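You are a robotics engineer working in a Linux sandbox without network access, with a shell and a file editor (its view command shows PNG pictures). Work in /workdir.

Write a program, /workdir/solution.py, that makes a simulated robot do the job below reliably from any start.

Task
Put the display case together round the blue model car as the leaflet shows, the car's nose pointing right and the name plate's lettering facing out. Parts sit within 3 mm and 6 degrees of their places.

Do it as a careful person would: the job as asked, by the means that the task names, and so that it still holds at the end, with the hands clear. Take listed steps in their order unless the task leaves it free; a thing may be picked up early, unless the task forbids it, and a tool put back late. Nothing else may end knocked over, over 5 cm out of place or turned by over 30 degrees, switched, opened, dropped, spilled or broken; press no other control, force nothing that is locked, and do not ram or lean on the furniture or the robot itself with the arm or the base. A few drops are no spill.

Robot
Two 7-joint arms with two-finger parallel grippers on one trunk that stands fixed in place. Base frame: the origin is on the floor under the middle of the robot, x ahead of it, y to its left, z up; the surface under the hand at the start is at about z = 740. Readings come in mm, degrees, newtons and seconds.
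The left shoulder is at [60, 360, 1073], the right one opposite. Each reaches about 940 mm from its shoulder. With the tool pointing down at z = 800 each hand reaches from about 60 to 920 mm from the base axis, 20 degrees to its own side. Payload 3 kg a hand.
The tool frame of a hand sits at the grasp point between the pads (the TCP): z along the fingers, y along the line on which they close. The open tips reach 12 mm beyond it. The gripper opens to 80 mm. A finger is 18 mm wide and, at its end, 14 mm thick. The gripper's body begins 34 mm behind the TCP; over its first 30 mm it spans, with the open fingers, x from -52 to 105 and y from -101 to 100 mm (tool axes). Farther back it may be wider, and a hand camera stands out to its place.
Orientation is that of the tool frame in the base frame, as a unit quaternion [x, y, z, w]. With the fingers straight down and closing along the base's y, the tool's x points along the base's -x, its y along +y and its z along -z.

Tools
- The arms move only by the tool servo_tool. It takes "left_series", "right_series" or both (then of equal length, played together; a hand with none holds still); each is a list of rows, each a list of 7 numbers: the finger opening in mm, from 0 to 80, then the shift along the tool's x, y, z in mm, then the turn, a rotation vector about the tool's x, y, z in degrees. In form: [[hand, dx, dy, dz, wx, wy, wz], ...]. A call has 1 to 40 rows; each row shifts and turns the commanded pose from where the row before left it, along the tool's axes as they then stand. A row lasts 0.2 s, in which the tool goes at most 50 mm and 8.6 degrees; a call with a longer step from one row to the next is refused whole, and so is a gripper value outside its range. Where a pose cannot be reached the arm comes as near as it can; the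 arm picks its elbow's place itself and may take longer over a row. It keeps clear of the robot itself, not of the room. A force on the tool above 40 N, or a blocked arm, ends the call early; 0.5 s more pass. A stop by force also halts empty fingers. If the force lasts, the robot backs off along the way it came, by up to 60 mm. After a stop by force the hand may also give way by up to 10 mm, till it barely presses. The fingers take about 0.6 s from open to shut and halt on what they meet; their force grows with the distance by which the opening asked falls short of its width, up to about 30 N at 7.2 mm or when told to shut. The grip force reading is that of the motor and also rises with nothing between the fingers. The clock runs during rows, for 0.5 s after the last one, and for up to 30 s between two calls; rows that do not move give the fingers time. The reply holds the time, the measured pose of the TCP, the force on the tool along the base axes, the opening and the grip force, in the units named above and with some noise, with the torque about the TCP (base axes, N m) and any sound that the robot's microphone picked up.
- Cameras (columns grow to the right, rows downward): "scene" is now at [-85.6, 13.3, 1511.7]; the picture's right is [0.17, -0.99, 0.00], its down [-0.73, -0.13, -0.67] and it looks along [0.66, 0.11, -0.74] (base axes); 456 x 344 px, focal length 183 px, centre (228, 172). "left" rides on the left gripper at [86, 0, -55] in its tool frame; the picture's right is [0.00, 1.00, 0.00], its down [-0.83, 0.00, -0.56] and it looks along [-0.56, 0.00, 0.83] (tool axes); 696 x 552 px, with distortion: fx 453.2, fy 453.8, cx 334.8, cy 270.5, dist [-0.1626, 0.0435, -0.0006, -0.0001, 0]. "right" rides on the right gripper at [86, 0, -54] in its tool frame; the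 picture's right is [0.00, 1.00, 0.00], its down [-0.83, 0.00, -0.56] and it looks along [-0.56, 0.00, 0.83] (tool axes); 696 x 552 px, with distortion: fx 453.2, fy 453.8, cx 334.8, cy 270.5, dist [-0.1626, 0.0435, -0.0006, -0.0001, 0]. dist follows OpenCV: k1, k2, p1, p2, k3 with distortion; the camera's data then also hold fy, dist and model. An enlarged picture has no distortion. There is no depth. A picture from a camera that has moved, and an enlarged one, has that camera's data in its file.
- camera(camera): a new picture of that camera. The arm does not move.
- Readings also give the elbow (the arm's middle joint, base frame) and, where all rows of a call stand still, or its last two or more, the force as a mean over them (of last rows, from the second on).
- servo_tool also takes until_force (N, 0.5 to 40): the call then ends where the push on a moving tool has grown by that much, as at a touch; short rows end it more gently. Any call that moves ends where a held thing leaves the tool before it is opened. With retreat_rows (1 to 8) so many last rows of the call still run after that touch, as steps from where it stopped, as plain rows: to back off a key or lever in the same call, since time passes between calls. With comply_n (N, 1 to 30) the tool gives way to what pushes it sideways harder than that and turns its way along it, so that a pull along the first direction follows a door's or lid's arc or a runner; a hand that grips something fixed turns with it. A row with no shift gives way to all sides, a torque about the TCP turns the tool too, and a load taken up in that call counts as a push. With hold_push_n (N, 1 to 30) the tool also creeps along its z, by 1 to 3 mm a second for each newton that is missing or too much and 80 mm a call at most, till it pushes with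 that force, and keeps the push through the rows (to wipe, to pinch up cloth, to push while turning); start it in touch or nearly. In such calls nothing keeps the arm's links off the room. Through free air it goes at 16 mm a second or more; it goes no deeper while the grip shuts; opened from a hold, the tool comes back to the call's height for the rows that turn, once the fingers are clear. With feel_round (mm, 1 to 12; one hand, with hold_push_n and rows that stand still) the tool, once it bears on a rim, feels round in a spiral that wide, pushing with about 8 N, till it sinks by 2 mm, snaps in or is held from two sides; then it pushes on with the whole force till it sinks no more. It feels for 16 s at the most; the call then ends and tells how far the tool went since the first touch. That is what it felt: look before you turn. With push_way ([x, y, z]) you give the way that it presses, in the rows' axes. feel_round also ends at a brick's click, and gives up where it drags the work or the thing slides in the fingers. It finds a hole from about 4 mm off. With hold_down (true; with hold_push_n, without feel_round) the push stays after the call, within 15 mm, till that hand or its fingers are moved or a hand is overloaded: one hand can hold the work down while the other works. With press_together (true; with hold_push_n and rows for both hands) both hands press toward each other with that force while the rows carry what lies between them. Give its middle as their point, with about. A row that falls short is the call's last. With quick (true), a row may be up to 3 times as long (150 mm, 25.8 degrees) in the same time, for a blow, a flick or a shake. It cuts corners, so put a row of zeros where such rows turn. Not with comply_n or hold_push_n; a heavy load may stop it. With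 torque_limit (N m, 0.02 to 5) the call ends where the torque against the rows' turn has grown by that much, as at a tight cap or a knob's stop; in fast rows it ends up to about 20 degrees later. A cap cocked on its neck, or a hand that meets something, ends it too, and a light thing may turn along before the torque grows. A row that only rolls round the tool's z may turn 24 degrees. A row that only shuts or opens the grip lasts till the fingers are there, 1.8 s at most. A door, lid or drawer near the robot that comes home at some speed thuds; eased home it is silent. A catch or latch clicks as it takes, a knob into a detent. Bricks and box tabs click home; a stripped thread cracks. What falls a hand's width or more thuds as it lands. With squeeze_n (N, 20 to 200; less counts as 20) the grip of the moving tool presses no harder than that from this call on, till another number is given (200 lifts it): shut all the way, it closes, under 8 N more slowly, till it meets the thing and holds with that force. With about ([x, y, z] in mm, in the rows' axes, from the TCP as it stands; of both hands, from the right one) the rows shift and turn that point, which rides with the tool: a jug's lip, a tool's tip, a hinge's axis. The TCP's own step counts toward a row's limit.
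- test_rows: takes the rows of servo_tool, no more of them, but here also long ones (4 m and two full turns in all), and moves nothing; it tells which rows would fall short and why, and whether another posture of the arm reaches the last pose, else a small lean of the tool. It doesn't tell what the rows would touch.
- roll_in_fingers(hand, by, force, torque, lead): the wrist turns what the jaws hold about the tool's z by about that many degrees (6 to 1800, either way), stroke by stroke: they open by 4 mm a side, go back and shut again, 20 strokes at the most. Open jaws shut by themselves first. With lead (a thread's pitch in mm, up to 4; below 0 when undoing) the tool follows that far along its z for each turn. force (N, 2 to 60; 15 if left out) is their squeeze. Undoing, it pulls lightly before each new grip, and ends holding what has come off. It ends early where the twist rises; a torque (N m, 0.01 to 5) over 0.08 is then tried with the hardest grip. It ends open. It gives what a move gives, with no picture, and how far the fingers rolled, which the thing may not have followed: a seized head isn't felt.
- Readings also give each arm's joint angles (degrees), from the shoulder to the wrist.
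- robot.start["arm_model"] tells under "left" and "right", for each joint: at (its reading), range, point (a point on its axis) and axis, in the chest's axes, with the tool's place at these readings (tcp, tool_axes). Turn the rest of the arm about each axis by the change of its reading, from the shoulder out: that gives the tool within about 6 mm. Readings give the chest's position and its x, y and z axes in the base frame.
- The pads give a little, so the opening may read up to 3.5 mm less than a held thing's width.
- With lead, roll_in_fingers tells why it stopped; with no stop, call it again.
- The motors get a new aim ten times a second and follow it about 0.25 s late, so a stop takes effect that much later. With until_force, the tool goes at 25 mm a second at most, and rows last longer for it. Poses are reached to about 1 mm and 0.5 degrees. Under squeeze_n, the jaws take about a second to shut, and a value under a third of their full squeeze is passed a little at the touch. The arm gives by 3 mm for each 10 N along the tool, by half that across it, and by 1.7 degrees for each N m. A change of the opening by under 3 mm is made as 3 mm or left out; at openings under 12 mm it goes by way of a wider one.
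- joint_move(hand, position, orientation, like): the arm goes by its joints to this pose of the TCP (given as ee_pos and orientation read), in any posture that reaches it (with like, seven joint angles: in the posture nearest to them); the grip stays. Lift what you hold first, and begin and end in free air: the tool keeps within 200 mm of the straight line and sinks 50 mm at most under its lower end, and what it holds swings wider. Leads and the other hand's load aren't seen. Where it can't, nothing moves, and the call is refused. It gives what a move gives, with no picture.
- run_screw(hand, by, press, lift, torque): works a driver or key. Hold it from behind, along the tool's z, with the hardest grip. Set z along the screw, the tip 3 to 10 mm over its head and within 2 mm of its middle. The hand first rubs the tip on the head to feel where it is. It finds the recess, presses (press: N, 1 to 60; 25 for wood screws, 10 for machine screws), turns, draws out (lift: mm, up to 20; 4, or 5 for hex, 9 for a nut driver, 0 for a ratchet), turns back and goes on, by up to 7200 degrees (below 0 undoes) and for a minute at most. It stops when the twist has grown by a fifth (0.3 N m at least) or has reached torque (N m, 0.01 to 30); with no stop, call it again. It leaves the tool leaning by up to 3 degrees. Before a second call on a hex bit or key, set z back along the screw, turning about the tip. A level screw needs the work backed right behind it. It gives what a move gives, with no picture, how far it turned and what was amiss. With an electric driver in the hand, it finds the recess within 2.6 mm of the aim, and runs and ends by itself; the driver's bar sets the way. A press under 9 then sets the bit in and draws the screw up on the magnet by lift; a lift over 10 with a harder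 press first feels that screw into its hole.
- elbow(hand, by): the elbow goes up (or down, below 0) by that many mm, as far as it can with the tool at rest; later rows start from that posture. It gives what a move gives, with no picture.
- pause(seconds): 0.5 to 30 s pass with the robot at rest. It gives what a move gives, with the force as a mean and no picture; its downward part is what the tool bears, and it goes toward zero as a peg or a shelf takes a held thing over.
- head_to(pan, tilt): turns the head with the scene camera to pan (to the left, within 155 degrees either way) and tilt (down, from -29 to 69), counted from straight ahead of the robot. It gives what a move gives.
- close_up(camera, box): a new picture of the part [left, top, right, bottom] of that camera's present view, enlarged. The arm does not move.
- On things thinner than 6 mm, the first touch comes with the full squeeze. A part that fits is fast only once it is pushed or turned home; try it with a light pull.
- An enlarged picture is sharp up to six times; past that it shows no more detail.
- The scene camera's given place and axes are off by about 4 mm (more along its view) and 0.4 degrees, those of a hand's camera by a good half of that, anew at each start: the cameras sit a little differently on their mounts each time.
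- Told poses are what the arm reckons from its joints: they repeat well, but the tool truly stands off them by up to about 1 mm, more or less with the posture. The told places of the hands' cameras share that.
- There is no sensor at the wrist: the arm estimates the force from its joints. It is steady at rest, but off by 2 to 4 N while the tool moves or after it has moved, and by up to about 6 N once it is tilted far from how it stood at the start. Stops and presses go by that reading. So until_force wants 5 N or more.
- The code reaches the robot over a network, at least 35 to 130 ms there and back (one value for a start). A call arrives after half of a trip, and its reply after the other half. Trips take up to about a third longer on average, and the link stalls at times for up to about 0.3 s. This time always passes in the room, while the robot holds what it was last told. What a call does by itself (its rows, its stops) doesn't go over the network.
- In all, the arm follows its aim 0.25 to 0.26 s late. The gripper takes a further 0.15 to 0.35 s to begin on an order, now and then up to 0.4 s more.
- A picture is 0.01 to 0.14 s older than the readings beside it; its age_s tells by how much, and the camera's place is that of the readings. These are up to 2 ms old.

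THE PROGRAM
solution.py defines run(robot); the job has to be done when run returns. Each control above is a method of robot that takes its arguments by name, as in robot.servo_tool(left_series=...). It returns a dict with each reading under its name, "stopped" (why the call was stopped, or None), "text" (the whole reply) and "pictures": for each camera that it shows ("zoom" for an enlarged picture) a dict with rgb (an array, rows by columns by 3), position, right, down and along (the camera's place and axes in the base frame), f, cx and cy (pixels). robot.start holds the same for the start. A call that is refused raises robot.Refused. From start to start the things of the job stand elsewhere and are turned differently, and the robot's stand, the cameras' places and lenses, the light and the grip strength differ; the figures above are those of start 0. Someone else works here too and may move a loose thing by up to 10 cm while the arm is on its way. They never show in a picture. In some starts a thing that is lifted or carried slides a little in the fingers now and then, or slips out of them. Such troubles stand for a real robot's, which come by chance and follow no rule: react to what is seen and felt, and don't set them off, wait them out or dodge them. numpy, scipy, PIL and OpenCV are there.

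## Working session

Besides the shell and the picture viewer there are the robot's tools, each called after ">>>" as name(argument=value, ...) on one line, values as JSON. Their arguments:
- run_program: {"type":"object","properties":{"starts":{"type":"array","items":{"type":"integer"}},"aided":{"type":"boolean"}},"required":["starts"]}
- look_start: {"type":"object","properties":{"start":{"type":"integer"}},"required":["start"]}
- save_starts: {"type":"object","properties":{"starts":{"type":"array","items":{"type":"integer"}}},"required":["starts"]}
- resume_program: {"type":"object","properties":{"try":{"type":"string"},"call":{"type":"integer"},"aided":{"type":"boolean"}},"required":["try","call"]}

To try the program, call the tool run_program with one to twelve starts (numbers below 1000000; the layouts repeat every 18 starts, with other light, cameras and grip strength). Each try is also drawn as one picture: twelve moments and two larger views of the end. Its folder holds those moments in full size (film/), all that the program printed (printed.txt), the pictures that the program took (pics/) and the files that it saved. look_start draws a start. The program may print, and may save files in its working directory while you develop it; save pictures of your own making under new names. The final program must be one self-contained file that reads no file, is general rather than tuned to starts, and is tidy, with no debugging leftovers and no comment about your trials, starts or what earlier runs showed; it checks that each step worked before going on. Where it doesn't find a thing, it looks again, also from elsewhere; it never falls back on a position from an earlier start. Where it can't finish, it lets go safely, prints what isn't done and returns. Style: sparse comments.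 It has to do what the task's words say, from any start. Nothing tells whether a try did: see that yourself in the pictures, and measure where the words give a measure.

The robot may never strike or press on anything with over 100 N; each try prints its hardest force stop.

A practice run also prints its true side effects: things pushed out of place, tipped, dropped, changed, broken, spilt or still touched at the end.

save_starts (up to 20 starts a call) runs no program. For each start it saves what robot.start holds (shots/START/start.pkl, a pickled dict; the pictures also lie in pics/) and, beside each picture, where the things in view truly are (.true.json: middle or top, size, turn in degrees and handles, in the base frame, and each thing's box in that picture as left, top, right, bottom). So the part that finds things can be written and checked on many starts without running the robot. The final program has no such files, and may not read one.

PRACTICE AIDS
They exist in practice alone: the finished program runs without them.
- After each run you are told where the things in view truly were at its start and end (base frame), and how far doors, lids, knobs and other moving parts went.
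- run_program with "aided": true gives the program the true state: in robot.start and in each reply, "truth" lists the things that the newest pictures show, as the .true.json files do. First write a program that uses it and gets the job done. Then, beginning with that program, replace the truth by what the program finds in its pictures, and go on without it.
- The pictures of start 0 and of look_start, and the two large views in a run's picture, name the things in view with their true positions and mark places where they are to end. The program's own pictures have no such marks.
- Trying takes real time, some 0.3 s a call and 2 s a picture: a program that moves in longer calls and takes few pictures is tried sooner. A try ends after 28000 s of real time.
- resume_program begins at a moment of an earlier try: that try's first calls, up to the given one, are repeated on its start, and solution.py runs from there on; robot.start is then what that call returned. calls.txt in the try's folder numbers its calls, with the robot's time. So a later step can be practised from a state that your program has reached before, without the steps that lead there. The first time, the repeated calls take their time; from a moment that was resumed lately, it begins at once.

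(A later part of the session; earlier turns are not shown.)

```bash
cd /workdir && cat src/a_core.py && cat src/e_cell.py
```

```text
"""Assembles the display case: posts, car, long panes, short panes, lid, name plate."""
import collections
import contextlib
import copy
import functools
import heapq
import itertools
import operator

import cv2
import numpy as np
from numpy.linalg import inv
from scipy.spatial.transform import Rotation

# Poses are 4 x 4 matrices in mm. The kit frame lies in the middle of the plinth's top face,
# x away from the name plate's side and z up.


def pose(x=0.0, y=0.0, z=0.0, yaw=0.0, pitch=0.0, roll=0.0):
    a = np.radians([yaw, pitch, roll])
    (cy, cp, cr), (sy, sp, sr) = np.cos(a), np.sin(a)
    return np.array([[cy * cp, cy * sp * sr - sy * cr, cy * sp * cr + sy * sr, x],
                     [sy * cp, sy * sp * sr + cy * cr, sy * sp * cr - cy * sr, y],
                     [-sp, cp * sr, cp * cr, z], [0, 0, 0, 1]])


def twist(v):
    """Pose from a shift and a rotation vector in degrees."""
    m = np.eye(4)
    m[:3, :3] = cv2.Rodrigues(np.radians(np.asarray(v[3:6], float)))[0]
    m[:3, 3] = v[:3]
    return m


def untwist(m):
    return np.r_[m[:3, 3], Rotation.from_matrix(m[:3, :3]).as_rotvec(degrees=True)]


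def apply(m, points):
    return np.asarray(points, float) @ m[:3, :3].T + m[:3, 3]


def shifted(m, v):
    out = m.copy()
    out[:3, 3] += v
    return out


def raised(m, dz):
    return shifted(m, (0, 0, dz))


def at_height(m, z):
    return raised(m, z - m[2, 3])


def apart(a, b):
    """Distance and angle between two poses."""
    d = untwist(inv(a) @ b)
    return np.linalg.norm(d[:3]), np.linalg.norm(d[3:])


def heading(m):
    return np.degrees(np.arctan2(m[1, 0], m[0, 0]))


def wrapped(angle):
    return (angle + 180) % 360 - 180


def unit(v):
    v = np.asarray(v, float)
    return v / np.maximum(np.linalg.norm(v, axis=-1, keepdims=True), 1e-9)


DOWN = pose(pitch=180)


def tool(x=0.0, y=0.0, z=0.0, yaw=0.0, lean=0.0):
    """Fingers down, camera behind them; a lean points the fingers away from the camera's side."""
    return pose(x, y, z, yaw, -lean) @ DOWN


class Trouble(Exception):
    """A step did not go as planned and has to be looked at again."""


class Failure(Exception):
    """The job cannot go on."""


# ---------------------------------------------------------------- arms


class Linkage:
    """The joints of an arm, to foresee where its elbow goes."""

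    def __init__(self, start, name):
        model, chest = start["arm_model"][name], np.array(start["chest position"])
        self.zero, self.axes, self.points = np.array(model["at"]), unit(model["axis"]), np.array(model["point"]) + chest
        self.middle, self.span = np.mean(model["range"], 1), np.ptp(model["range"], axis=1) / 2
        self.tool = pose(*(chest + model["tcp"]))
        self.tool[:3, :3] = np.transpose(model["tool_axes"])

    def state(self, joints):
        """Tool pose, Jacobian and elbow."""
        m, points, axes = np.eye(4), [], []
        for point, axis, angle in zip(self.points, self.axes, joints - self.zero):
            points.append(apply(m, point)), axes.append(m[:3, :3] @ axis)
            turn = twist(np.r_[point, axis * angle])
            m = m @ shifted(turn, -turn[:3, :3] @ point)
        m = m @ self.tool
        return m, np.c_[np.radians(np.cross(axes, m[:3, 3] - points)), axes].T, points[3]

    def toward(self, joints, place):
        """The least change of the joints that takes the tool to a near place."""
        now, jacobian, _ = self.state(joints)
        miss = untwist(inv(now) @ place).reshape(2, 3) @ now[:3, :3].T
        return joints + np.linalg.lstsq(jacobian, miss.ravel(), rcond=None)[0]

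    def swing(self, joints, sign):
        """Postures with the same tool pose, the elbow turned ever farther one way."""
        place, way, postures = self.state(joints)[0], sign * np.eye(7)[2], [joints]
        for _ in range(8):
            free = np.linalg.svd(self.state(postures[-1])[1])[2][-1]
            way = free * np.sign(free @ way)
            postures.append(self.toward(postures[-1] + 16 * way, place))
        return list(itertools.takewhile(lambda q: np.all(abs(q - self.middle) < self.span - 3), postures[1:]))


class Arm:
    def __init__(self, robot, name):
        self.robot, self.name = robot, name
        self.side = 1 if name == "left" else -1
        self.links = Linkage(robot.start, name)
        self.shoulder = self.links.points[0]
        self.other = self.load = self.held = None
        self.offset = np.eye(4)
        self.read(robot.start)
        self.aim, self.easy, self.grip = self.pose, self.joints, 80.0
        self.eye, self.white = View(robot.start["pictures"][name]), np.ones(3, np.float32)
        self.camera, self.mount = inv(self.pose) @ self.eye.told, np.eye(4)

    def read(self, reply):
        told = pose(*reply[self.name + "_ee_pos"])
        told[:3, :3] = Rotation.from_quat(reply[self.name + "_orientation"]).as_matrix()
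        self.pose = self.offset @ told
        self.width, self.elbow = reply[self.name + "_width"], reply[self.name + "_elbow"]
        self.joints = np.array(reply[self.name + "_joint angles"])
        self.force = np.array(reply[self.name + "_ft_force"])
        if self.load:
            self.load.pose = self.pose @ self.held

    def call(self, control, **arguments):
        reply = getattr(self.robot, control)(**arguments)
        for arm in (self, self.other):
            if arm.name + "_ee_pos" in reply:
                arm.read(reply)
        return reply

    def correct(self, shift):
        """Takes in that the tool is really moved by shift from where it was thought to be."""
        self.offset, self.pose, self.aim = shift @ self.offset, shift @ self.pose, shift @ self.aim

    def body(self, place=None, width=None):
        return Thing(hand_shape(round(self.width if width is None else width)), self.pose if place is None else place)

    def wrist(self, m):
        return m[:3, 3] - 207 * m[:3, 2]

    def split(self, m):
        """A tool pose as position, tilt vector and the yaw that the last joint can reach."""
        axis = np.cross((0, 0, -1), m[:3, 2])
        tilt = unit(axis) * np.degrees(np.arccos(np.clip(-m[2, 2], -1, 1)))
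        yaw = heading(twist(np.r_[0, 0, 0, -tilt]) @ m @ DOWN)
        x, y, _ = self.wrist(m) - self.shoulder
        middle = np.degrees(np.arctan2(y, x)) - 45 * self.side + self.wind(m)
        return np.r_[m[:3, 3], tilt, middle + wrapped(yaw - middle)]

    @staticmethod
    def join(v):
        return twist(v[:6]) @ tool(yaw=v[6])

    def wind(self, m):
        """Roughly how far the last joint stands from the middle of its range."""
        x, y, _ = (unit(self.wrist(m) - self.shoulder) - (0, 0, 0.4)) @ m[:3, :3]
        return wrapped(45 * self.side - np.degrees(np.arctan2(y, -x)))

    def strain(self, m):
        """Above 1 the arm is too stretched, too folded or too wound up to work well."""
        d = self.wrist(m) - self.shoulder
        along = d @ m[:3, 2]
        reach = np.hypot(np.linalg.norm(d - along * m[:3, 2]) - 88, along)
        return max(reach / 700, 230 / max(reach, 1), abs(self.wind(m)) / 160)

    def line(self, start, end, step, turn, eased=False):
        """Poses on the way from start to end, at most step and turn apart."""
        a, b = self.split(start), self.split(end)
        if apart(start, end)[1] < 20:
            b[6] = a[6] + wrapped(b[6] - a[6])
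        angle = np.linalg.norm(b[3:6] - a[3:6]) + abs(b[6] - a[6])
        n = int(max(1, np.ceil(np.linalg.norm(b[:3] - a[:3]) / step), np.ceil(angle / turn)))
        pace = np.r_[0.25, 0.75, np.ones(n - 2), 0.75, 0.25] if eased and n > 1 else np.ones(n)
        return [self.join(a + (b - a) * s) for s in np.cumsum(pace) / pace.sum()]

    def bend(self, m):
        """How far the wrist would be bent there, with the elbow as it was at the start."""
        way = self.line(self.links.state(self.easy)[0], m, 100, 25)
        return functools.reduce(self.links.toward, way, self.easy)[5]

    def way(self, targets, step, turn, eased=False):
        return [m for start, end in chain([self.aim, *targets]) for m in self.line(start, end, step, turn, eased)]

    def rows(self, targets, step, turn, eased=False):
        way = [self.aim] + self.way(targets, step, turn, eased)
        return [[float(self.grip)] + untwist(inv(a) @ b).tolist() for a, b in chain(way)]

    def reaches(self, targets):
        try:
            reply = self.robot.test_rows(**{self.name + "_series": self.rows(targets, 400, 60)})
        except self.robot.Refused:
            return False
        return "short" not in reply["text"]

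    def play(self, rows, **options):
        """Runs rows and keeps track of the commanded pose; returns why they were stopped."""
        for first in range(0, len(rows), 40):
            part = rows[first:first + 40]
            reply = self.call("servo_tool", **{self.name + "_series": part}, **options)
            if reply["stopped"]:
                self.aim = self.pose
                return reply["stopped"]
            for row in part:
                self.aim = self.aim @ twist(row[1:])
        return None

    def move(self, *targets, step=40, turn=7.5, **options):
        stopped = self.play(self.rows(targets, step, turn, step > 8), **options)
        if not stopped:
            off = untwist(inv(self.aim) @ self.pose)
            self.aim = self.aim @ twist(off * (0.35 if np.linalg.norm(off[:3]) < 3 else 1))
        return stopped

    def jaws(self, width):
        self.grip = float(np.clip(width, 0, 80))
        return self.play([[self.grip, 0, 0, 0, 0, 0, 0]] * 2)

    def take_posture(self, joints, place):
        told = inv(self.offset) @ place
        try:
            reply = self.call("joint_move", hand=self.name, position=told[:3, 3].tolist(), like=joints.tolist(),
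                              orientation=Rotation.from_matrix(told[:3, :3]).as_quat().tolist())
        except self.robot.Refused:
            return
        self.aim = self.pose if reply["stopped"] else place
        if reply["stopped"]:
            raise Trouble(f"the {self.name} arm was stopped: {reply['stopped']}")


# ---------------------------------------------------------------- the work place


class Part(Thing):
    """goal and home are in the kit frame; entry is how far it sinks into its seat."""

    def __init__(self, name, shape, goal, entry, home):
        super().__init__(shape, None)
        self.name, self.goal, self.entry, self.home = name, goal, entry, home
        self.last, self.seated, self.doubts, self.misses, self.tried, self.before = None, False, 0, 0, [], []

    def lose(self):
        self.last, self.pose, self.seated = self.last if self.pose is None else self.pose, None, False


class Cell:
    """What is known of the bench, and safe ways for the hands over it."""

    def __init__(self, robot, parts):
        self.robot, self.parts = robot, parts
        self.arms = left, right = Arm(robot, "left"), Arm(robot, "right")
        left.other, right.other = right, left
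        self.kit, self.plinth, self.fixed, self.barred, self.bumps = None, None, [], [], 0

    def lay_out(self, kit):
        self.kit = kit
        self.solid = self.bench, self.plinth, self.studs = Thing(BENCH, kit), Thing(PLINTH, kit), Thing(STUDS, kit)
        self.holders, self.leaflet = Thing(HOLDERS, kit), Thing(LEAFLET, kit @ pose(223, 0, TABLE, pitch=LEAFLET_SLANT))
        self.fixed = [*self.solid, self.holders, Thing(ROOM, kit), self.leaflet]

    def goal(self, part):
        return self.plinth.pose @ part.goal

    def floor(self, points):
        level = np.array(points) * (1, 1, 0) + (0, 0, self.kit[2, 3] + BOARD)
        return self.kit[2, 3] + np.select([thing.covers(level, (0, 0, 1)) for thing in (self.plinth, self.bench)], (0, BOARD), TABLE)

    def settled(self, part, place):
        """How the part would lie level on the bench under that place."""
        level = part.at(shifted(next(part.shape.levelled(place), pose()), place[:3, 3]))
        return raised(level.pose, self.floor(level.points()).max() - level.heights()[0])

    def things(self, *without):
        return self.fixed + [part for part in self.parts if part.pose is not None and part not in without]

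    @staticmethod
    def movers(arm, place, width):
        return [arm.body(place, width)] + ([arm.load.at(place @ arm.held)] if arm.load else [])

    def room(self, arm, place, width=None, without=None):
        """Least clearance of the hand, and of what it carries, at that place."""
        movers = self.movers(arm, place, width)[:1 if without else 2]
        things = self.things(arm.load, without) + [arm.other.body()] * bool(arm.other.load)
        return min(mover.gap(thing) for mover in movers for thing in things)

    @staticmethod
    def spacing(arm, place, other_place):
        """How far apart the two arms are, seen from above."""
        mine, theirs = (np.linspace(a.shoulder, a.wrist(m), 15)[:, :2] for a, m in ((arm, place), (arm.other, other_place)))
        return np.linalg.norm(mine[:, None] - theirs, axis=2).min()

    def crowded(self, arm, place, gap):
        return self.spacing(arm, place, arm.other.pose) < gap or arm.body(place).gap(arm.other.body()) < 35

    def allowed(self, arm, place):
        return arm.strain(place) < 0.97 and self.spacing(arm, place, self.parking(arm.other)) > 225 and not any(
            a is arm and np.all(np.array(apart(place, m)) < (40, 10)) for a, m in self.barred)

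    def go(self, arm, *targets, **options):
        """Moves and tells whether the hand touched something on the way."""
        stopped = arm.move(*targets, **options)
        for hand in self.arms:
            if hand.load and (stopped and "left the tool" in stopped or hand.width < max(hand.hold_width - 6, 1)):
                part, hand.load, hand.grip = hand.load, None, 80.0
                part.lose()
                raise Trouble(f"the {part.name} slipped from the fingers")
        if stopped and "until_force" not in options:
            self.bumps += 1
            raise (Trouble if self.bumps < 4 else Failure)(f"the {arm.name} arm was stopped: {stopped}")
        return bool(stopped)

    def shaft(self, arm, place, width):
        """The place, or one beside it from which the way straight up is clearer."""
        def tightness(foot):
            way = arm.line(place, foot, 12, 10) + arm.line(foot, raised(foot, 130), 12, 10)
            return sum(max(0, 10 - self.room(arm, m, width)) ** 2 for m in way)

        feet = [place]
        if tightness(place):
            feet += [shifted(place, apply(pose(yaw=yaw), (25, 0, 0))) for yaw in range(0, 360, 45)]
        return min(feet, key=tightness)

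    def route(self, arm, target):
        """The lowest way to the target that keeps clear of everything, also of what may have moved or slid."""
        start, width = arm.aim, None if arm.load else max(arm.width, arm.grip)

        def clear(way, need):
            return all(self.room(arm, m, width) > need for a, b in chain(way) for m in arm.line(a, b, 20, 10))

        def aloft(a, b, margin):
            lowest = min(mover.heights()[0] for m in (a, b) for mover in self.movers(arm, m, width))
            return lowest > self.kit[2, 3] + 35 and clear([a, b], margin)

        margins = (35, 20, 8) if arm.load else (20, 8)
        if max(apart(start, target)) < 15 or aloft(start, target, margins[0]):
            return [target]
        leave, enter = self.shaft(arm, start, width), self.shaft(arm, target, width)
        low, high = sorted((start[2, 3], target[2, 3]))
        for margin, z in itertools.product(margins, np.r_[high:high + 300:20, high - 20:low:-20]):
            up, over = at_height(leave, z), at_height(enter, z)
            if max(arm.strain(up), arm.strain(over)) < max(0.99, arm.strain(start) + 0.01) and aloft(up, over, margin):
                if clear([start, leave, up], min(1, self.room(arm, start, width) - 1)) and clear([over, enter, target], 0):
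                    return [b for a, b in chain([start, leave, up, over, enter, target]) if max(apart(a, b)) > 0.01]
        self.barred.append((arm, target))
        raise Trouble(f"no clear way for the {arm.name} hand")

    def travel(self, arm, target):
        """Goes to the target; where the arm's posture does not let it, by way of its parking place."""
        arm.correct(inv(arm.offset))
        for _ in range(2):
            targets, other = self.route(arm, target), arm.other
            if not other.load and any(self.crowded(arm, m, 300) for m in arm.way(targets, 50, 30)):
                self.park(other)
            if self.follow(arm, targets) and np.all(np.array(apart(arm.pose, target)) < (6, 3)):
                return
            log("PRINT short", arm.name, arm.split(arm.aim), arm.split(target), arm.joints)  #D
            self.park(arm)
        self.barred.append((arm, target))
        raise Trouble(f"the {arm.name} arm fell short")

    def follow(self, arm, targets):
        """Goes there with the elbow turned so that it keeps off the wall and does not drift."""
        links, way = arm.links, arm.way(targets, 40, 10)

        def rate(swing):
            postures = np.array(list(itertools.accumulate(way, links.toward, initial=(swing or [arm.joints])[-1])))
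            near = self.kit[1, 3] + WALL + ELBOW_ROOM - min(links.state(q)[2][1] for q in [*swing, *postures[1:]])
            wound = np.maximum(abs(postures - links.middle) - links.span + 8, 0).max(0).sum()
            return max(near, 0) + min(wound, 30) / 3 + max(abs(postures[-1, 2]) - 30, 0) / 3 + len(swing), near, swing

        cost, near, swing = rate([])
        if cost > 5:
            swings = [links.swing(arm.joints, sign) for sign in (1, -1)]
            options = [rate(swing[:n]) for swing in swings for n in (1, 2, 3, 4, 6, 8) if n <= len(swing)]
            _, near, swing = min([(cost, near, [])] + options, key=lambda option: option[0])
        if swing or near > 0: log("follow", arm.name, len(way), near, cost, len(swing), arm.joints)  #D
        if swing and (near < 15 or len(way) < 4):
            for joints in swing[::-2][::-1]:
                arm.take_posture(joints, arm.aim)
            near = rate([])[1]
        # With the wrist bent backwards the arm swings its elbow unforeseeably, so it goes step by step.
        if near > 15 and len(way) > 3 or arm.joints[5] < 0 and len(way) > 1:
            return all(self.follow(arm, [m]) for m in (targets if targets[1:] else [way[(len(way) - 1) // 2]] + targets))
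        if near > 25 or not arm.reaches(targets):
            return False
        self.go(arm, *targets)
        return True

    def parking(self, arm):
        return tool(430, self.kit[1, 3] + 20 + 410 * arm.side, self.kit[2, 3] + 250)

    def park(self, arm):
        place = self.parking(arm)
        try:
            way = apart(arm.aim, place)[0] > 20 and self.route(arm, place)
        except Trouble:
            way = None
        if way is None or way and not self.follow(arm, way):
            foot = self.shaft(arm, arm.aim, None)
            self.go(arm, foot, at_height(foot, place[2, 3]), step=5, until_force=20)
            arm.take_posture(arm.easy, place)

    def look(self, arm, box=None):
        if box is None:
            view = View(arm.call("camera", camera=arm.name)["pictures"][arm.name], arm.mount)
        else:
            view = View(arm.call("close_up", camera=arm.name, box=box)["pictures"]["zoom"], arm.mount)
        view.pose, view.white = arm.offset @ view.pose, arm.white
        view.hands, view.blockers = [a.body() for a in self.arms], [self.plinth, self.holders] + self.parts
        keep(self, arm, view)  #D
        return view

    def anchored(self, arm, details=()):
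        """A look, enlarged at the given points, that also sets the arm's reckoning right by the plinth and its posts."""
        view = self.look(arm)
        for pixel in map(view.pixels, details):
            if view.inside(pixel, 30):
                corner = np.clip(pixel - view.size / 9, 0, view.size * 7 / 9)
                view.details.append(self.look(arm, np.r_[corner, corner + view.size * 2 / 9].astype(int).tolist()))
        marks = [self.plinth] + [part for part in self.parts if part.seated and part.shape is POST]
        marks += [self.studs] * bool(arm.load and arm.load.shape is PLATE)
        pivot = pose(*view.ground([view.centre], self.kit[2, 3])[0])
        sights = list(itertools.product([view] + view.details, marks))
        chains = [(inv(seen.pose) @ pivot, inv(pivot) @ mark.pose) for seen, mark in sights]
        fitted = functools.partial(Fit, sights, lambda x: [near @ twist(x) @ rest for near, rest in chains])
        fit, view.doubt = fitted((1.8, 1.8, 1.5, 0.25, 0.25, 0.4), 15), np.full(3, 2.0)
        log("anchor", arm.name, fit.count, fit.match, fit.x, fit.spread[:3])  #D
        if fit.count > 150 and fit.match < 0.4:
            wide = fitted((10, 10, 1.5, 0.1, 0.1, 3), 80)
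            log("track", wide.match, wide.x)  #D
            if wide.match > max(0.5, fit.match + 0.2) and np.abs(wide.x[[0, 1, 5]] * (1, 1, 2)).max() > 4:
                for thing in [self.plinth, self.studs] + [part for part in self.parts if part.seated]:
                    thing.pose = pivot @ pose(*wide.x[:2], 0, wide.x[5]) @ inv(pivot) @ thing.pose
                raise Trouble("the plinth has moved")
        if fit.count > 25 and fit.match > 0.37:
            view.doubt = 2 * fit.spread[:3] + 0.2
            shift = pivot @ inv(twist(fit.x)) @ inv(pivot)
            for seen in [view] + view.details:
                seen.pose = shift @ seen.pose
            arm.correct(shift)
        return view

    def visit(self, points, distance, arms=None, unlike=(), part=None):
        """Takes a hand to where it sees the points of the part well, from another side than the given views."""
        middle, options = points.mean(0), []
        _, sizes, axes = np.linalg.svd((points - middle)[:, :2], full_matrices=False)
        others = unit(np.reshape([view.pose[:2, 2] for view in unlike], (-1, 2)))
        blockers = [self.plinth] + [thing for thing in self.parts if thing.pose is not None and thing is not part]
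        for arm, yaw, lean, far in itertools.product(arms or self.arms, range(0, 360, 30), (0, 20), (1, 1.35, 1.8)):
            place = pose(*middle, yaw, -lean) @ tool(86 - 0.56 * far * distance, 0, 0.83 * far * distance - 55)
            if not self.allowed(arm, place) or arm.other.load and self.crowded(arm, place, 240):
                continue
            eye = copy.copy(arm.eye)
            eye.pose, eye.blockers = place @ arm.camera, blockers
            eye.hands = [arm.body(place)] + [arm.other.body()] * bool(arm.other.load)
            seen, way = eye.shows(points).mean(), unit(eye.pose[:2, 2])
            score = (seen - 0.4 * (far - 1) - lean / 400 + 0.4 * (1 - sizes[1] / sizes[0]) * abs(way @ axes[1])
                     - sum(0.3 * max(0, alike) ** 2 + 0.5 * (alike > 0.8) for alike in others @ way)
                     - max(0, arm.strain(place) - 0.8) - apart(arm.aim, place)[0] / 3000
                     - abs(arm.split(place)[6] - arm.split(arm.aim)[6]) / 1500)
            options += [(score, arm, place)] * bool(seen > 0.25)
        for _, arm, place in sorted(options, key=lambda option: -option[0]):
            if self.room(arm, place) > 30 and (not arm.other.load or arm.reaches(self.route(arm, place))):
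                self.travel(arm, place)
                return arm
        raise Trouble("no place to look from")
```

```bash
cd /workdir && cat mock.py && cat t32.py && cat build.sh && cat ev.py && cat lg.sh
```

```text
"""whole program on an ideal robot with ideal vision: tests planner and routes"""
import lib, t18
from lib import *
from types import SimpleNamespace as NS
L=[]
lib.log=lambda *a: L.append(a)
class Mock:
    class Refused(Exception): pass
    def __init__(s,c): s.c=c; s.q={a.name:a.joints.copy() for a in c.arms}; s.p={a.name:a.pose.copy() for a in c.arms}; s.w={'left':80.,'right':80.}; s.t=0; s.arms={a.name:a for a in c.arms}; s.notes=[]; s.low=1e9; s.hold=None; s.place=None
    def reply(s,stopped=None,text=''):
        r=dict(stopped=stopped,text=text)
        for n,a in s.arms.items():
            r.update({n+'_ee_pos':s.p[n][:3,3],n+'_orientation':Rotation.from_matrix(s.p[n][:3,:3]).as_quat(),n+'_width':s.w[n],n+'_elbow':a.links.state(s.q[n])[2],n+'_joint angles':s.q[n],n+'_ft_force':[0,0,0]})
        return r
    def step(s,a,q,p):
        k=a.links
        for _ in range(4):
            now,J,_e=k.state(q); miss=(untwist(inv(now)@p).reshape(2,3)@now[:3,:3].T).ravel()
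            free=np.ones(7,bool)
            for _ in range(3):
                d=np.zeros(7); d[free]=np.linalg.lstsq(J[:,free],miss,rcond=None)[0]; d*=min(1,25/max(abs(d).max(),1e-9))
                over=abs(q+d-k.middle)>k.span
                if not (over&free).any(): break
                free&=~over
            q=np.clip(q+d,k.middle-k.span,k.middle+k.span)
            if max(apart(k.state(q)[0],p))<.5: break
        return q,np.any(np.array(apart(k.state(q)[0],p))>(3,2))
    def test_rows(s,**kw):
        (key,rows),=kw.items(); n=key.split('_')[0]; a=s.arms[n]; q,p=s.q[n],s.p[n]
        for r in rows:
            m=int(max(np.linalg.norm(r[1:4])/40,np.linalg.norm(r[4:])/8))+1; p0=p
            for i in range(m):
                p=p0@twist(np.array(r[1:])*(i+1)/m)
                if a.strain(p)>1.05: s.notes.append(f'{n} test short {a.split(p).round()}'); return s.reply(text='short')
        return s.reply()
    def servo_tool(s,until_force=None,**kw):
        kw={k:v for k,v in kw.items() if k.endswith('series')}
        (key,rows),=kw.items(); n=key.split('_')[0]; a=s.arms[n]; s.t+=1+.2*len(rows)
        for r in rows:
            p=s.p[n]@twist(r[1:])
            if until_force==8 and a.load and s.place is not None and (p@a.held)[2,3]<s.place[2,3]:
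                s.p[n]=raised(p,s.place[2,3]-(p@a.held)[2,3]); return s.reply('force')
            s.p[n]=p; s.q[n],bad=s.step(a,s.q[n],p)
            s.w[n]=s.w[n] if a.load else r[0] if r[0]>0 and not (s.hold and s.hold.grip.sink and abs(r[0]-s.hold.grip.width+9)<.01) else (s.hold.grip.width-.5 if s.hold else 0) if not a.load else s.w[n]
            s.low=min(s.low,a.links.state(s.q[n])[2][1]-s.c.kit[1,3]-WALL)
            if s.c.spacing(a,p,a.other.pose)<170 : s.notes.append(f'{n} close {s.c.spacing(a,p,a.other.pose):.0f}')
        return s.reply()
    def joint_move(s,hand,like,position,orientation):
        p=pose(*position); p[:3,:3]=Rotation.from_quat(orientation).as_matrix(); q=np.array(like)
        for w in s.arms[hand].line(s.arms[hand].links.state(q)[0],p,30,8): q=s.step(s.arms[hand],q,w)[0]
        s.q[hand],s.p[hand]=q,p; s.t+=1.3; return s.reply()
def fake(thing,views,*a,**k): return NS(pose=thing.pose,match=.9,matches=[.9],count=99,x=np.zeros(9),least=.9)
lib.locate=fake
def build(n):
    c=t18.cell_of(n); m=Mock(c); c.robot=m; true={id(p):p.pose for p in c.parts}; out=[]
    for a in c.arms: a.robot=m; a.pose=a.aim=m.p[a.name]=a.links.state(a.joints)[0]
    def survey():
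        for a in c.arms: c.travel(a,c.kit@tool(-45,60*a.side,175,-20*a.side))
        for p in c.parts:
            if p.shape in RACKED: p.pose=c.kit@p.home
        c.leaflet.pose=c.kit@pose({12:274,7:260}.get(n,254),0,TABLE,pitch=26.6)
    c.survey=survey
    def look(a,*k):
        v=copy.copy(a.eye); v.pose=a.pose@a.camera; v.doubt=np.ones(3); return v
    c.look=c.anchored=look
    c.in_hand=lambda arm,views:NS(held=arm.held,match=.9,matches=[.9],count=99,x=np.zeros(10),least=.9)
    def find(p): c.visit(p.at(true[id(p)]).points(),max(190,2*p.shape.radius),part=p); p.pose=true[id(p)]
    c.find=find; pick,put=c.pick,c.put
    def pick2(p,h,d): m.hold=h; out.append(p.name.split()[-1]+':'+t18.show(c,p,h,None)+('(c%.1f w%d)'%(h.grip.cost,h.grip.width) if h.grip.cost>1.4 else '')); return pick(p,h,d)
    def put2(a,place,final):
        m.place=place; r=put(a,place,final); m.place=None
        if not final: out.append('via(%.0f,%.0f,%.0f)'%(*(place[:2,3]-c.kit[:2,3]),heading(place)))
        return r
    ho=c.hand_over
    def ho2(a,h): m.hold=h; out.append('HANDOVER c%.1f'%h.grip.cost); return ho(a,h)
    c.pick,c.put,c.hand_over=pick2,put2,ho2
    c.trace=lambda p:None
    for p in c.parts: p.pose=None
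    lib.print=lambda *a: out.append('!'+' '.join(map(str,a)))
    return c,m,true,out
def report(n,c,m,out,t0): print(n,c.kit[:2,3],'cpu %.0f sim %.0f elbow %.0f'%(time.time()-t0,m.t,m.low),all(p.seated for p in c.parts),' '.join(out),*sorted(set(m.notes))[:4],flush=True)
if __name__=='__main__':
  for n in map(int,sys.argv[1:]):
    t0=time.time(); c,m,true,out=build(n)
    try: c.assemble()
    except (Trouble,Failure) as e: out.append('STOP '+str(e))
    c.withdraw(); report(n,c,m,out,t0)
from mock import *
import mock
def trial(n,k,place):
    t0=time.time(); c,m,true,out=build(n); c.survey()
    for i,p in enumerate(c.parts):
        p.pose=c.goal(p) if i<k else true[id(p)]; p.seated=i<k
    if k<10: c.parts[10].pose=c.kit@pose(-160,120,-23,-90)
    part=c.parts[k]; true[id(part)]=part.pose=c.kit@place
    nudge=c.nudge
    def n2(p): nudge(p); true[id(p)]=p.last; out.append('NUDGE(%.0f,%.0f)'%tuple(p.last[:2,3]-c.kit[:2,3]))
    c.nudge=n2
    try:
        if k==10:
            for p in c.parts[:10]: p.pose,p.seated=true[id(p)],False
            c.bring(part,c.handy(part,[p.at(c.goal(p)) for p in c.parts[:10]]))
            for p in c.parts[:10]: p.pose,p.seated=c.goal(p),True
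        for pat,p in itertools.product((True,False),[p for p in c.parts if p.shape is part.shape]): c.bring(p,patient=pat)
    except (Trouble,Failure) as e: out.append('STOP '+str(e))
    print(n,k,np.round(place[:3,3]),'tilt %.0f'%np.degrees(np.arccos(abs(place[2,2]))),part.seated,'cpu %.0f'%(time.time()-t0),' '.join(out)[:260],*sorted(set(m.notes))[:1],flush=True)
if __name__=='__main__':
    for n,k,place in pickle.load(open('tmp/fallen.pkl','rb'))[int(sys.argv[1])::int(sys.argv[2])]: trial(n,k,place)
#!/bin/bash
# build.sh dev | final
cd /workdir
if [ "$1" = final ]; then cat src/[a-y]_*.py | grep -v '#D$' > solution.py; else cat src/[a-z]_*.py > solution.py; fi
python3 -m py_compile solution.py && wc -l solution.py
import sys,glob,re
# ev.py run [width] : short digest of each start's log
for d in sorted(glob.glob(f'/workdir/runs/{sys.argv[1]}*'),key=lambda s:int(s.split('start')[1])):
    L=open(d+'/log.txt').read().split('\n'); print('==',d.split('/')[-1],[l for l in L if 'END' in l]); lost=False; last=None
    for l in L:
        nums=[float(x) for x in re.findall(r'-?\d+\.\d*',l)]
        w=l.split()
        if len(w)<3: continue
        k=w[2]; bad=k in('PRINT','nudge','nudged','meeting','touch') or (k=='!!' and 'joint_move' not in l) or (not w[1].startswith('#') and ('Error' in l or 'Refused' in l)) or 'SLID' in l
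        if 'slipped from' in l or 'pause' in l: bad=False
        if 'INJECT' in l or 'slipped from' in l: lost=True
        if k=='!!' and 'thud' in l: bad=False
        if k=='FOUND': bad=lost
        if k=='plan': bad=lost and nums[1]>1.4; l=' '.join(w[:8])
        if k=='down': bad=abs(nums[0])>2.5 or max(map(abs,nums[1:3]))>1.5
        if k=='grip': bad=max(map(abs,nums[1:4]))>1.5
        if k=='check': bad=nums[0]<.55 or 1.6<nums[-1]<20
        if k=='anchor': bad=int(w[4])>60 and (nums[0]<.37 or max(map(abs,nums[1:4]))>3.5)
        if k=='recognise': bad=not nums
        if bad and w[2:]!=last: print(' ',' '.join(l.split()).replace('PRINT ','').replace('corner ','')[:int(sys.argv[2]) if len(sys.argv)>2 else 130]); last=w[2:]
#!/bin/bash
# lg.sh RUN from to [width]
awk -v a=$2 -v b=$3 '{n=substr($2,2)+0; if ($1 ~ /^[0-9]+$/ && n>=a && n<=b) print}' /workdir/runs/$1/log.txt | grep -v -E "${V:-joint_move|follow}" | cut -c1-${4:-190}
```

```bash
cd /workdir && (timeout 500 python mock.py 7 > tmp/m7.txt 2>&1 & timeout 500 python mock.py 14 > tmp/m14.txt 2>&1; wait; cat tmp/m7.txt tmp/m14.txt); cat t18.py | head -40
```

```text
7 [457. 115.] cpu 20 sim 637 elbow 162 True plate:L0 via(0,240,-60) post:L-90 post:L-90 post:L-90 post:L-0 car:R47/5 via(0,-480,-90) car:R90 pane:R0 pane:R-0 pane:L0 pane:L0 lid:L54/4 plate:L30/23e(c4.1 w76)
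14 [657. 115.] cpu 17 sim 635 elbow 162 True plate:L-0 via(-160,160,-90) post:L0/22 post:L0/22 post:L-0/30 post:L0/22 car:R67/5 via(60,-480,-90) car:R90/8 pane:L0 pane:R-0/8 pane:L0/22 pane:L-0/15 lid:L-84 plate:R0/23e(c3.6 w76)
from lib import *
import json
class R: pass
def cell_of(n):
    r=R(); r.start=pickle.load(open(f'shots/{n}/start.pkl','rb')); c=Builder(r,kit_parts())
    d=json.load(open(glob.glob(f'shots/{n}/pics/*scene.true.json')[0])); d=d if isinstance(d,list) else d['things']
    g=lambda s:[t for t in d if s in t['name']][0]
    c.lay_out(pose(*g('plinth')['centre'][:2],772))
    for p in c.parts:
        if p.shape in (POST,LONG_PANE,SHORT_PANE): p.pose=c.kit@p.home
        else:
            t=g({'car':'model car','lid':'lid'}.get(p.name,p.name)); p.pose=pose(*t['centre'],t['yaw'],0,-90 if t['tilt']>45 else 0)
            if 0<t['tilt']<45: p.pose=twist([*t['centre'],t['tilt']*(1 if p.shape is CAR else -1),0,0])@pose(yaw=t['yaw'])
    return c
def show(c,p,hold,spot):
    v=hold.arm.split(hold.place@hold.grip.pose); lean=np.linalg.norm(v[3:6])
    return f"{hold.arm.name[0].upper()}{v[6]:.0f}"+(f"/{lean:.0f}" if lean>1 else '')+('e' if hold.grip.width==76 else '')+(' via(%.0f,%.0f,%.0f)'%(*(spot[:2,3]-c.kit[:2,3]),heading(spot)) if spot is not None else '')
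def step(c,p,G,onward):
    h=c.plan(p,G,onward); a=h.arm; a.load,a.held,a.hold=p,inv(h.grip.pose),h.grip; got=[]
    c.put=lambda arm,place,final: got.append((place,final))
    c.deliver(a,G,onward); a.load=None; p.pose=got[0][0]
    return show(c,p,h,None if got[0][1] else p.pose),got[0][1]
if __name__=='__main__':
  for n in map(int,sys.argv[1:]):
    c=cell_of(n); t0=time.time(); out=[]; plate=c.parts[-1]
    onward=functools.partial(c.handy,plate)
    try:
        if not onward(plate.pose): out.append('pre '+step(c,plate,None,onward)[0])
        for p in c.parts:
            G=c.kit@p.goal
            for _ in range(3):
                o,f=step(c,p,G,lambda s:c.link(p,c.site(p,s),c.site(p,G))); out.append(o)
                if f: break
    except Failure as e: out.append(str(e))
    print(n,c.kit[:2,3],'%.0fs'%(time.time()-t0),' | '.join(out),flush=True)
```

```bash
cd /workdir && cat src/b_shapes.py
```

```text
# ---------------------------------------------------------------- shapes

SIGNS = list(itertools.product((-1, 1), repeat=2))
CORNERS = np.array(list(itertools.product((-1, 1), repeat=3)))


def box(x, y, z):
    """Middle and half sizes of a box; each side is a range or a half size about zero."""
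    ends = np.array([(-v, v) if np.isscalar(v) else sorted(v) for v in (x, y, z)], float)
    return np.r_[ends.mean(1), (ends[:, 1] - ends[:, 0]) / 2]


def outline(b, inset=0.0):
    """The edges of a box or a flat rectangle, left short of the corners."""
    lines = set()
    for axis, signs in itertools.product(range(3), SIGNS):
        if b[3 + axis] > inset:
            start = np.insert(np.delete(b[3:], axis) * signs, axis, 0) + b[:3]
            run = np.eye(3)[axis] * (b[3 + axis] - inset)
            lines.add((tuple(start - run), tuple(start + run)))
    return sorted(lines)


def chain(points):
    return list(zip(points[:-1], points[1:]))


def mirrored(points):
    return chain(np.array(points)) + chain(np.array(points) * (1, -1, 1))


def arc(radius, place, span=180):
    a = np.radians(np.linspace(-span, span, 21))
    return chain(apply(place, radius * np.c_[np.cos(a), np.sin(a), 0 * a]))


def dots(lines, step):
    """Points on the lines, each with its line's direction."""
    out = []
    for a, b in np.array(lines, float):
        n = max(1, round(np.linalg.norm(b - a) / step))
        out += [np.r_[a + (b - a) * (i + 0.5) / n, unit(b - a)] for i in range(n)]
    return np.array(out)


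def grid(x, y, z):
    return np.array(list(itertools.product(x, y, z)), float)


class Shape:
    """boxes bound the shape and core hides its own edges; an opaque one hides all behind its boxes.

    turns leave it looking the same, rough is how far its edges may be off, and sure is the match that shows it is there.
    """

    def __init__(self, boxes, edges=(), core=None, paint=None, rests=(), turns=(np.eye(4),), grips=(), opaque=False,
                 rough=0.15, sure=0.42):
        self.boxes = np.array(boxes)
        self.core = self.boxes if core is None else np.array(core).reshape(-1, 6)
        self.cover = self.boxes if opaque else self.core
        self.edges = np.vstack(edges) if len(edges) else None
        self.paint, self.rests, self.turns, self.opaque, self.rough, self.sure = paint, rests, turns, opaque, rough, sure
        self.grips = sorted(grips, key=lambda grip: grip.cost)
        self.corners = (self.boxes[:, None, :3] + self.boxes[:, None, 3:] * CORNERS).reshape(-1, 3)
        self.radius = np.linalg.norm(self.corners, axis=1).max()
        self.fallen = self

    def skin(self, count):
        """Points spread over the faces of the main box, each with its normal times its share of the area."""
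        middle, half = self.boxes[0].reshape(2, 3)
        areas, faces = 4 * half.prod() / half, []
        counts = np.ceil(2 * half / np.sqrt(areas.sum() / count)).astype(int)
        for axis, side in itertools.product(range(3), (-1, 1)):
            spans = [np.linspace(-1, 1, 2 * n + 1)[1::2] for n in counts]
            spans[axis] = [side]
            points = grid(*spans) * half + middle
            faces.append(np.c_[points, np.tile(np.eye(3)[axis] * side * areas[axis] / len(points), (len(points), 1))])
        return np.vstack(faces)

    def levelled(self, place):
        """The nearest attitudes to that of the place in which the shape can rest on level ground."""
        ups = {tuple(np.round(turn[:3, :3] @ rest[2, :3])) for rest in self.rests for turn in self.turns}
        for up in sorted((place[:3, :3] @ up for up in ups), key=lambda up: -up[2])[:2]:
            if up[2] > 0.5:
                tilt = np.degrees(np.arccos(min(up[2], 1)))
                yield twist(np.r_[0, 0, 0, unit(np.cross(up, (0, 0, 1))) * tilt]) @ shifted(place, -place[:3, 3])


class Thing:
    def __init__(self, shape, place):
        self.shape, self.pose, self.original = shape, place, self

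    def at(self, place):
        moved = copy.copy(self)
        moved.pose = place
        return moved

    def model(self, place):
        """The thing at that place, with the edges that show there."""
        moved = self.at(place)
        moved.shape = self.shape if place[2, 2] ** 2 > 0.99 else self.shape.fallen
        return moved

    def points(self, most=60):
        return apply(self.pose, self.shape.edges[::1 + len(self.shape.edges) // most, :3])

    def heights(self):
        z = apply(self.pose, self.shape.corners)[:, 2]
        return z.min(), z.max()

    def gap(self, other):
        """Clearance between two things, negative where they overlap."""
        m = inv(other.pose) @ self.pose
        far = np.linalg.norm(m[:3, 3]) - self.shape.radius - other.shape.radius
        if far > 40:
            return far
        turned = m[:3, :3].T
        axes = np.vstack([np.eye(3), turned, (turned @ SKEW).reshape(9, 3)])
        axes = unit(axes[np.linalg.norm(axes, axis=1) > 1e-3]).T
        a, b = self.shape.boxes, other.shape.boxes
        between = (apply(m, a[:, :3]) @ axes)[:, None] - b[:, :3] @ axes
        return (abs(between) - (a[:, 3:] @ abs(turned @ axes))[:, None] - b[:, 3:] @ abs(axes)).max(2).min()

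    def covers(self, points, slack):
        """Which points lie in the thing or within slack of it."""
        boxes = self.shape.boxes
        return (abs(apply(inv(self.pose), points)[:, None] - boxes[:, :3]) < boxes[:, 3:] + slack).all(2).any(1)

    def pierced(self, starts, rays, boxes):
        """Where along each ray it first meets one of the boxes."""
        m = inv(self.pose)
        rays = (rays @ m[:3, :3].T)[..., None, :] + 1e-9
        middle = (boxes[:, :3] - apply(m, starts)[..., None, :]) / rays
        half = np.maximum(boxes[:, 3:] - 0.25, 0.01) / abs(rays)
        enter, leave = (middle - half).max(-1), (middle + half).min(-1)
        return np.where((enter < leave) & (enter > 0), enter, np.inf).min(-1, initial=np.inf)


SKEW = np.cross(np.eye(3)[:, None], np.eye(3))
# A grip is the tool's pose in the part's frame. The part turns by skew about the tool's x as the
# fingers shut, and the tips feel up to sink deeper for the ground.
Grip = collections.namedtuple("Grip", "pose width opening cost skew sink", defaults=(0, 0))


@functools.lru_cache(None)
def hand_shape(width):
    w = width / 2
    boxes = [box(20, 101, (-110, -34)), box((-52, -20), 16, (-84, -44)), box((75, 110), 14, (-81, -46)),
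             box((20, 80), 14, (-98, -62)), box(46, 46, (-270, -110))]
    for s in (-1, 1):
        boxes += [box(9, (s * w, s * (w + 14)), (-5, 12)), box(10, (s * (w + 2), s * (w + 20)), (-14, -5)),
                  box(11, (s * (w + 4), s * (w + 27)), (-34, -14))]
    return Shape(boxes)


def post_shape():
    long_edges = [((i * x, j * y, -41), (i * x, j * y, 41)) for i, j in SIGNS for x, y in ((7, 7), (7, 2), (2, 7))]
    ends = [line for z in (-43.3, 43.3) for line in outline(box(3, 3, (z, z)), 0.6)]
    tips = [line for z in (-43.3, 43.3) for i, j in SIGNS
            for line in outline(box((3.2 * i, 5.9 * i), (3.2 * j, 5.9 * j), (z, z)), 0.6)]
    grips = [Grip(tool(0, 0, 27, 0, lean), 14, 26, abs(lean) / 30) for lean in (0, 8, -8, 15, -15, 22, -22, 30, -30)]
    grips += [Grip(tool(-back * side, 0, z, 0, lean * side), 14, opening, lean / 30 + back / 10 + 8 - opening / 3.25)
              for z, leans in ((27, (45, 60, 75, 90, 102, 115, 130)), (3, (60, 75, 90, 115))) for lean in leans for side in (1, -1)
              for back in (0, 6.5, 9.5) for opening in (26, 20)]
    return Shape([box(7, 7, 43.5)], [dots(long_edges, 6), dots(ends, 1.2), dots(tips, 0.8)],
                 [box((2 * i, 7 * i), (2 * j, 7 * j), 41.5) for i, j in SIGNS] + [box(3, 3, 43.3)],
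                 {"grey": grid((-4, 4), (-4, 4), (-36, -18, 0, 18, 36))}, [pose(pitch=90), pose()],
                 [pose(yaw=yaw, roll=roll) for roll in (0, 180) for yaw in (0, 90, 180, 270)], grips, True, sure=0.38)


def pane_shape(half):
    strips = [box(half - 1.8, 1.7, (z, z)) for z in (-33.6, 33.8)]
    long_edges = [((-b[3], y, b[2]), (b[3], y, b[2])) for b in strips for y in (-1.7, 1.7)]
    tips = [((i * b[3], -0.9, b[2]), (i * b[3], 0.9, b[2])) for b in strips for i in (-1, 1)]
    places = (0, -24, 24) if half < 60 else (0, -30, 30, -65, 65)
    grips = [Grip(tool(x, 0, 22, 0, lean), 3, 14, abs(lean) / 30 + abs(x) / 25)
             for x in places for lean in (0, 8, -8, 15, -15, 22, -22, 35, -35)]
    grips += [Grip(pose(x, 0, 22, roll=skew) @ tool(lean=lean), 3, 14 + 0.7 * abs(skew), 1.5 + abs(x) / 25 + abs(skew) / 8, -skew)
              for x in places for lean in (0, 22, -22) for skew in (14, -14, 28, -28)]
    grips += [Grip(pose(pitch=90) @ tool(0, 0, half - 8, 0, lean), 3, 16, 4) for lean in (0, 30, -30, 55, -55)]
    grips += [Grip(pose(roll=90 + roll) @ pose(x, pitch=-lean) @ tool(z=back - abs(roll) / 2), 68 - abs(roll) / 6, opening,
                   20 - opening / 5 + abs(abs(x) - 35) / 30 + abs(roll) / 5 + abs(lean) / 15, 0, 6)
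              for x in (0, 35, -35, 65, -65, 95, -95) if abs(x) < half for opening in (80, 75) for roll in (0, 8, -8, 16, -16)
              for lean, back in ((0, 13), (25, 8), (-25, 8), (50, 6), (-50, 6))]
    shape = Shape([box(half, 1.5, 34)], [dots(long_edges, half / 14), dots(tips, 0.4)],
                  [box(half - 1.8, 1.9, (32.4 * s, 33.4 * s)) for s in (-1, 1)],
                  {"cyan": grid(np.linspace(6 - half, half - 6, 10), (0,), (-33.7, 33.7))}, [pose(roll=90), pose()],
                  [pose(), pose(yaw=180), pose(roll=180), pose(pitch=180)], grips)
    shape.fallen = copy.copy(shape)
    ends = [((x, 0, -30), (x, 0, 30)) for x in (-half, half)]
    shape.fallen.edges, shape.fallen.rough = np.vstack([dots(long_edges, half / 10), dots(ends, 3)]), 0.6
    return shape


def car_shape():
    lines = (mirrored([(13.5, 0, 22.8), (13.4, 23, 21.8), (33.3, 28.1, 10.9), (33.3, 0, 11.7)])
             + mirrored([(-21, 0, 24), (-21, 22.6, 23), (-34.8, 23.1, 19.2), (-34.7, 0, 20.3)])
             + mirrored([(13.1, 35.1, 9), (-20.6, 36.6, 11.8), (-20.8, 26.5, 22.5), (13.1, 25.8, 21.8)])
             + mirrored([(93.8, 0, -5.5), (93.6, 22.1, -6.7), (81.5, 32.2, 0.5), (54, 36.1, 9.1), (33.6, 36.2, 9.2)])
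             + mirrored([(-94.1, 0, 11.6), (-94.1, 32.3, 9.4), (-80.7, 37.4, 12.5), (-35.6, 38.5, 13.5)]))
    grips = [Grip(tool(2, 0, 12, yaw, lean), 77, 80, abs(lean) / 15 + (yaw == 0))
             for yaw in (180, 0) for lean in (0, 8, -8, 15, -15)]
    grips += [Grip(pose(-4, 0, 2, roll=roll) @ tool(0, 0, 14, yaw), 44, 70, 5) for roll in (90, -90) for yaw in (0, 180)]
    return Shape([box((-94, 80), 41, (-24, 6)), box((80, 94), 36, (-24, 0)), box((-94, 62), 41, (6, 13)),
                  box((-75, 33), 35, (13, 17)), box((-40, 25), 28, (17, 24))],
                 [dots(lines, 3.5), dots(arc(11, pose(49.2, 0, 9, pitch=9), 140), 2)],
                 [box((-85, 30), 32, (-18, 7)), box((30, 80), 28, (-18, -2)), box((-20, 12), 22, (7, 20))],
                 {"blue": np.vstack([grid((-85, -60, 60, 75), (-24, 24), (3,)), grid((-10, 5), (-14, 14), (23,))])},
                 [pose(), pose(roll=90), pose(roll=-90)], grips=grips, opaque=True, rough=0.4, sure=0.55)


def lid_shape():
    rim = [box(121.3, (61.5 * s, 65.3 * s), (-16.5, -5.5)) for s in (-1, 1)]
    rim += [box((117.5 * s, 121.3 * s), 65.3, (-16.5, -5.5)) for s in (-1, 1)]
    lines = [line for a, b, z in ((121.3, 65.3, -5.5), (117.5, 61.5, -5.5), (121.3, 65.3, -16.5), (117.5, 61.5, -14))
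             for line in outline(box(a, b, (z, z)), 3)]
    grips = [Grip(tool(0, 0, 9.5, yaw, lean), 23.5, 46, abs(lean) / 15 + abs(yaw - 90) / 60)
             for yaw in range(0, 180, 30) for lean in (0, 8, -8, 15, -15)]
    return Shape([box(121.5, 65.5, (-16.5, -5.5)), box(12, 12, (-5.5, 16.5))],
                 [dots(lines, 9), dots(arc(10, pose(z=16.5)) + arc(12, pose(z=14.4)), 3)], rim + [box(8, 8, (2, 14))],
                 {"gold": grid((-6, 6), (-6, 6), (12,)), "grey": dots(outline(box(119.4, 63.4, (-7, -7))), 40)[:, :3]},
                 [pose()], [pose(), pose(yaw=180)], grips, sure=0.47)


def plate_shape():
    grips = [Grip(pose(roll=roll) @ tool(x, 0, back, yaw), 18 if roll % 180 else 12, 32, 1 + abs(x) / 20)
             for roll, back in ((0, 5), (180, 5), (90, 7.5), (-90, 7.5)) for x in (0, -22, 22) for yaw in (0, 180)]
    grips += [Grip(pose(z=up, roll=roll) @ tool(0, 0, back, yaw), 76, 80, 1.5 + (back + up) / 5)
              for roll in np.arange(0, 360, 7.5) for back, up in ((5, 0), (10.5, 0), (7.5, 3), (10, 3)) for yaw in (90, -90)]
    return Shape([box(38, 6, 9)], [dots(outline(box(37.9, 6, 9), 1.2), 2.5)],
                 paint={"gold": grid((-32, -16, 0, 16, 32), (-3, 3), (-5, 5))},
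                 rests=[pose(roll=roll) for roll in (0, 90, 180, 270)], grips=grips, sure=0.64)


POST, CAR, LID, PLATE = post_shape(), car_shape(), lid_shape(), plate_shape()
PANES = LONG_PANE, SHORT_PANE = pane_shape(106.6), pane_shape(50.6)
RACKED = POST, LONG_PANE, SHORT_PANE
PLINTH = Shape([box(80, 126, (-22, 0))], [dots(outline(box(80, 126, 0), 3) + outline(box((-35, 55), 100, 0), 3), 4)])

TABLE, BOARD, WALL = -32.0, -22.0, -650.0
TABLE_HEIGHT, ELBOW_ROOM, LEAFLET_SLANT = 740.0, 165.0, 26.6
BOARD_BOX = box((-107, 195), (-370, 350), (TABLE, BOARD))
BENCH = Shape([box((-215, 600), (WALL, 1400), (-72, TABLE)), BOARD_BOX], core=())
HOLDERS = Shape([box((143, 173), (-80, 110), (BOARD, -4))]
                + [box((x - 11, x + 11), (y - 9, y + 9), (BOARD, -4))
                   for xs, ys in (((-37, 105), (-175, -215)), ((112, 180), (145, 185))) for x in xs for y in ys])
STUDS = Shape([box((-70, -66), (24 * s, 28 * s), (0, 8)) for s in (-1, 1)]
              + [box((10 + 26 * i, 10 + 44 * i), (40 * j, 68 * j), (0, 5)) for i, j in SIGNS],
              [dots([((-68, y, 0.5), (-68, y, 5)) for y in (-28, -24, 24, 28)], 0.5)], ())
ROOM = Shape([box(1500, (WALL - 100, WALL), 1500), box((-100, 500), (560, 1200), (TABLE, 25))], core=())
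LEAFLET = Shape([box((0, 80), 330, (0, 300))], core=())
PADS = Shape([box(54, 54, 10)], [dots([line for points in (
    [(9.3, 48.9, -3.6), (9.3, 48.9, 8.3)], [(9.3, 41.5, 9.3), (9.3, 52, 9.3)], [(8, 49, -4.6), (-9, 48.9, -4.6)],
    [(-10, 41.5, -4.6), (-10, 48, -4.6)], [(9.3, 53.75, -3.6), (9.3, 53.75, 7.8)], [(-10, 40.4, -4), (-10, 40.4, 0.4)])
    for line in mirrored(points)], 0.7)], ())
```

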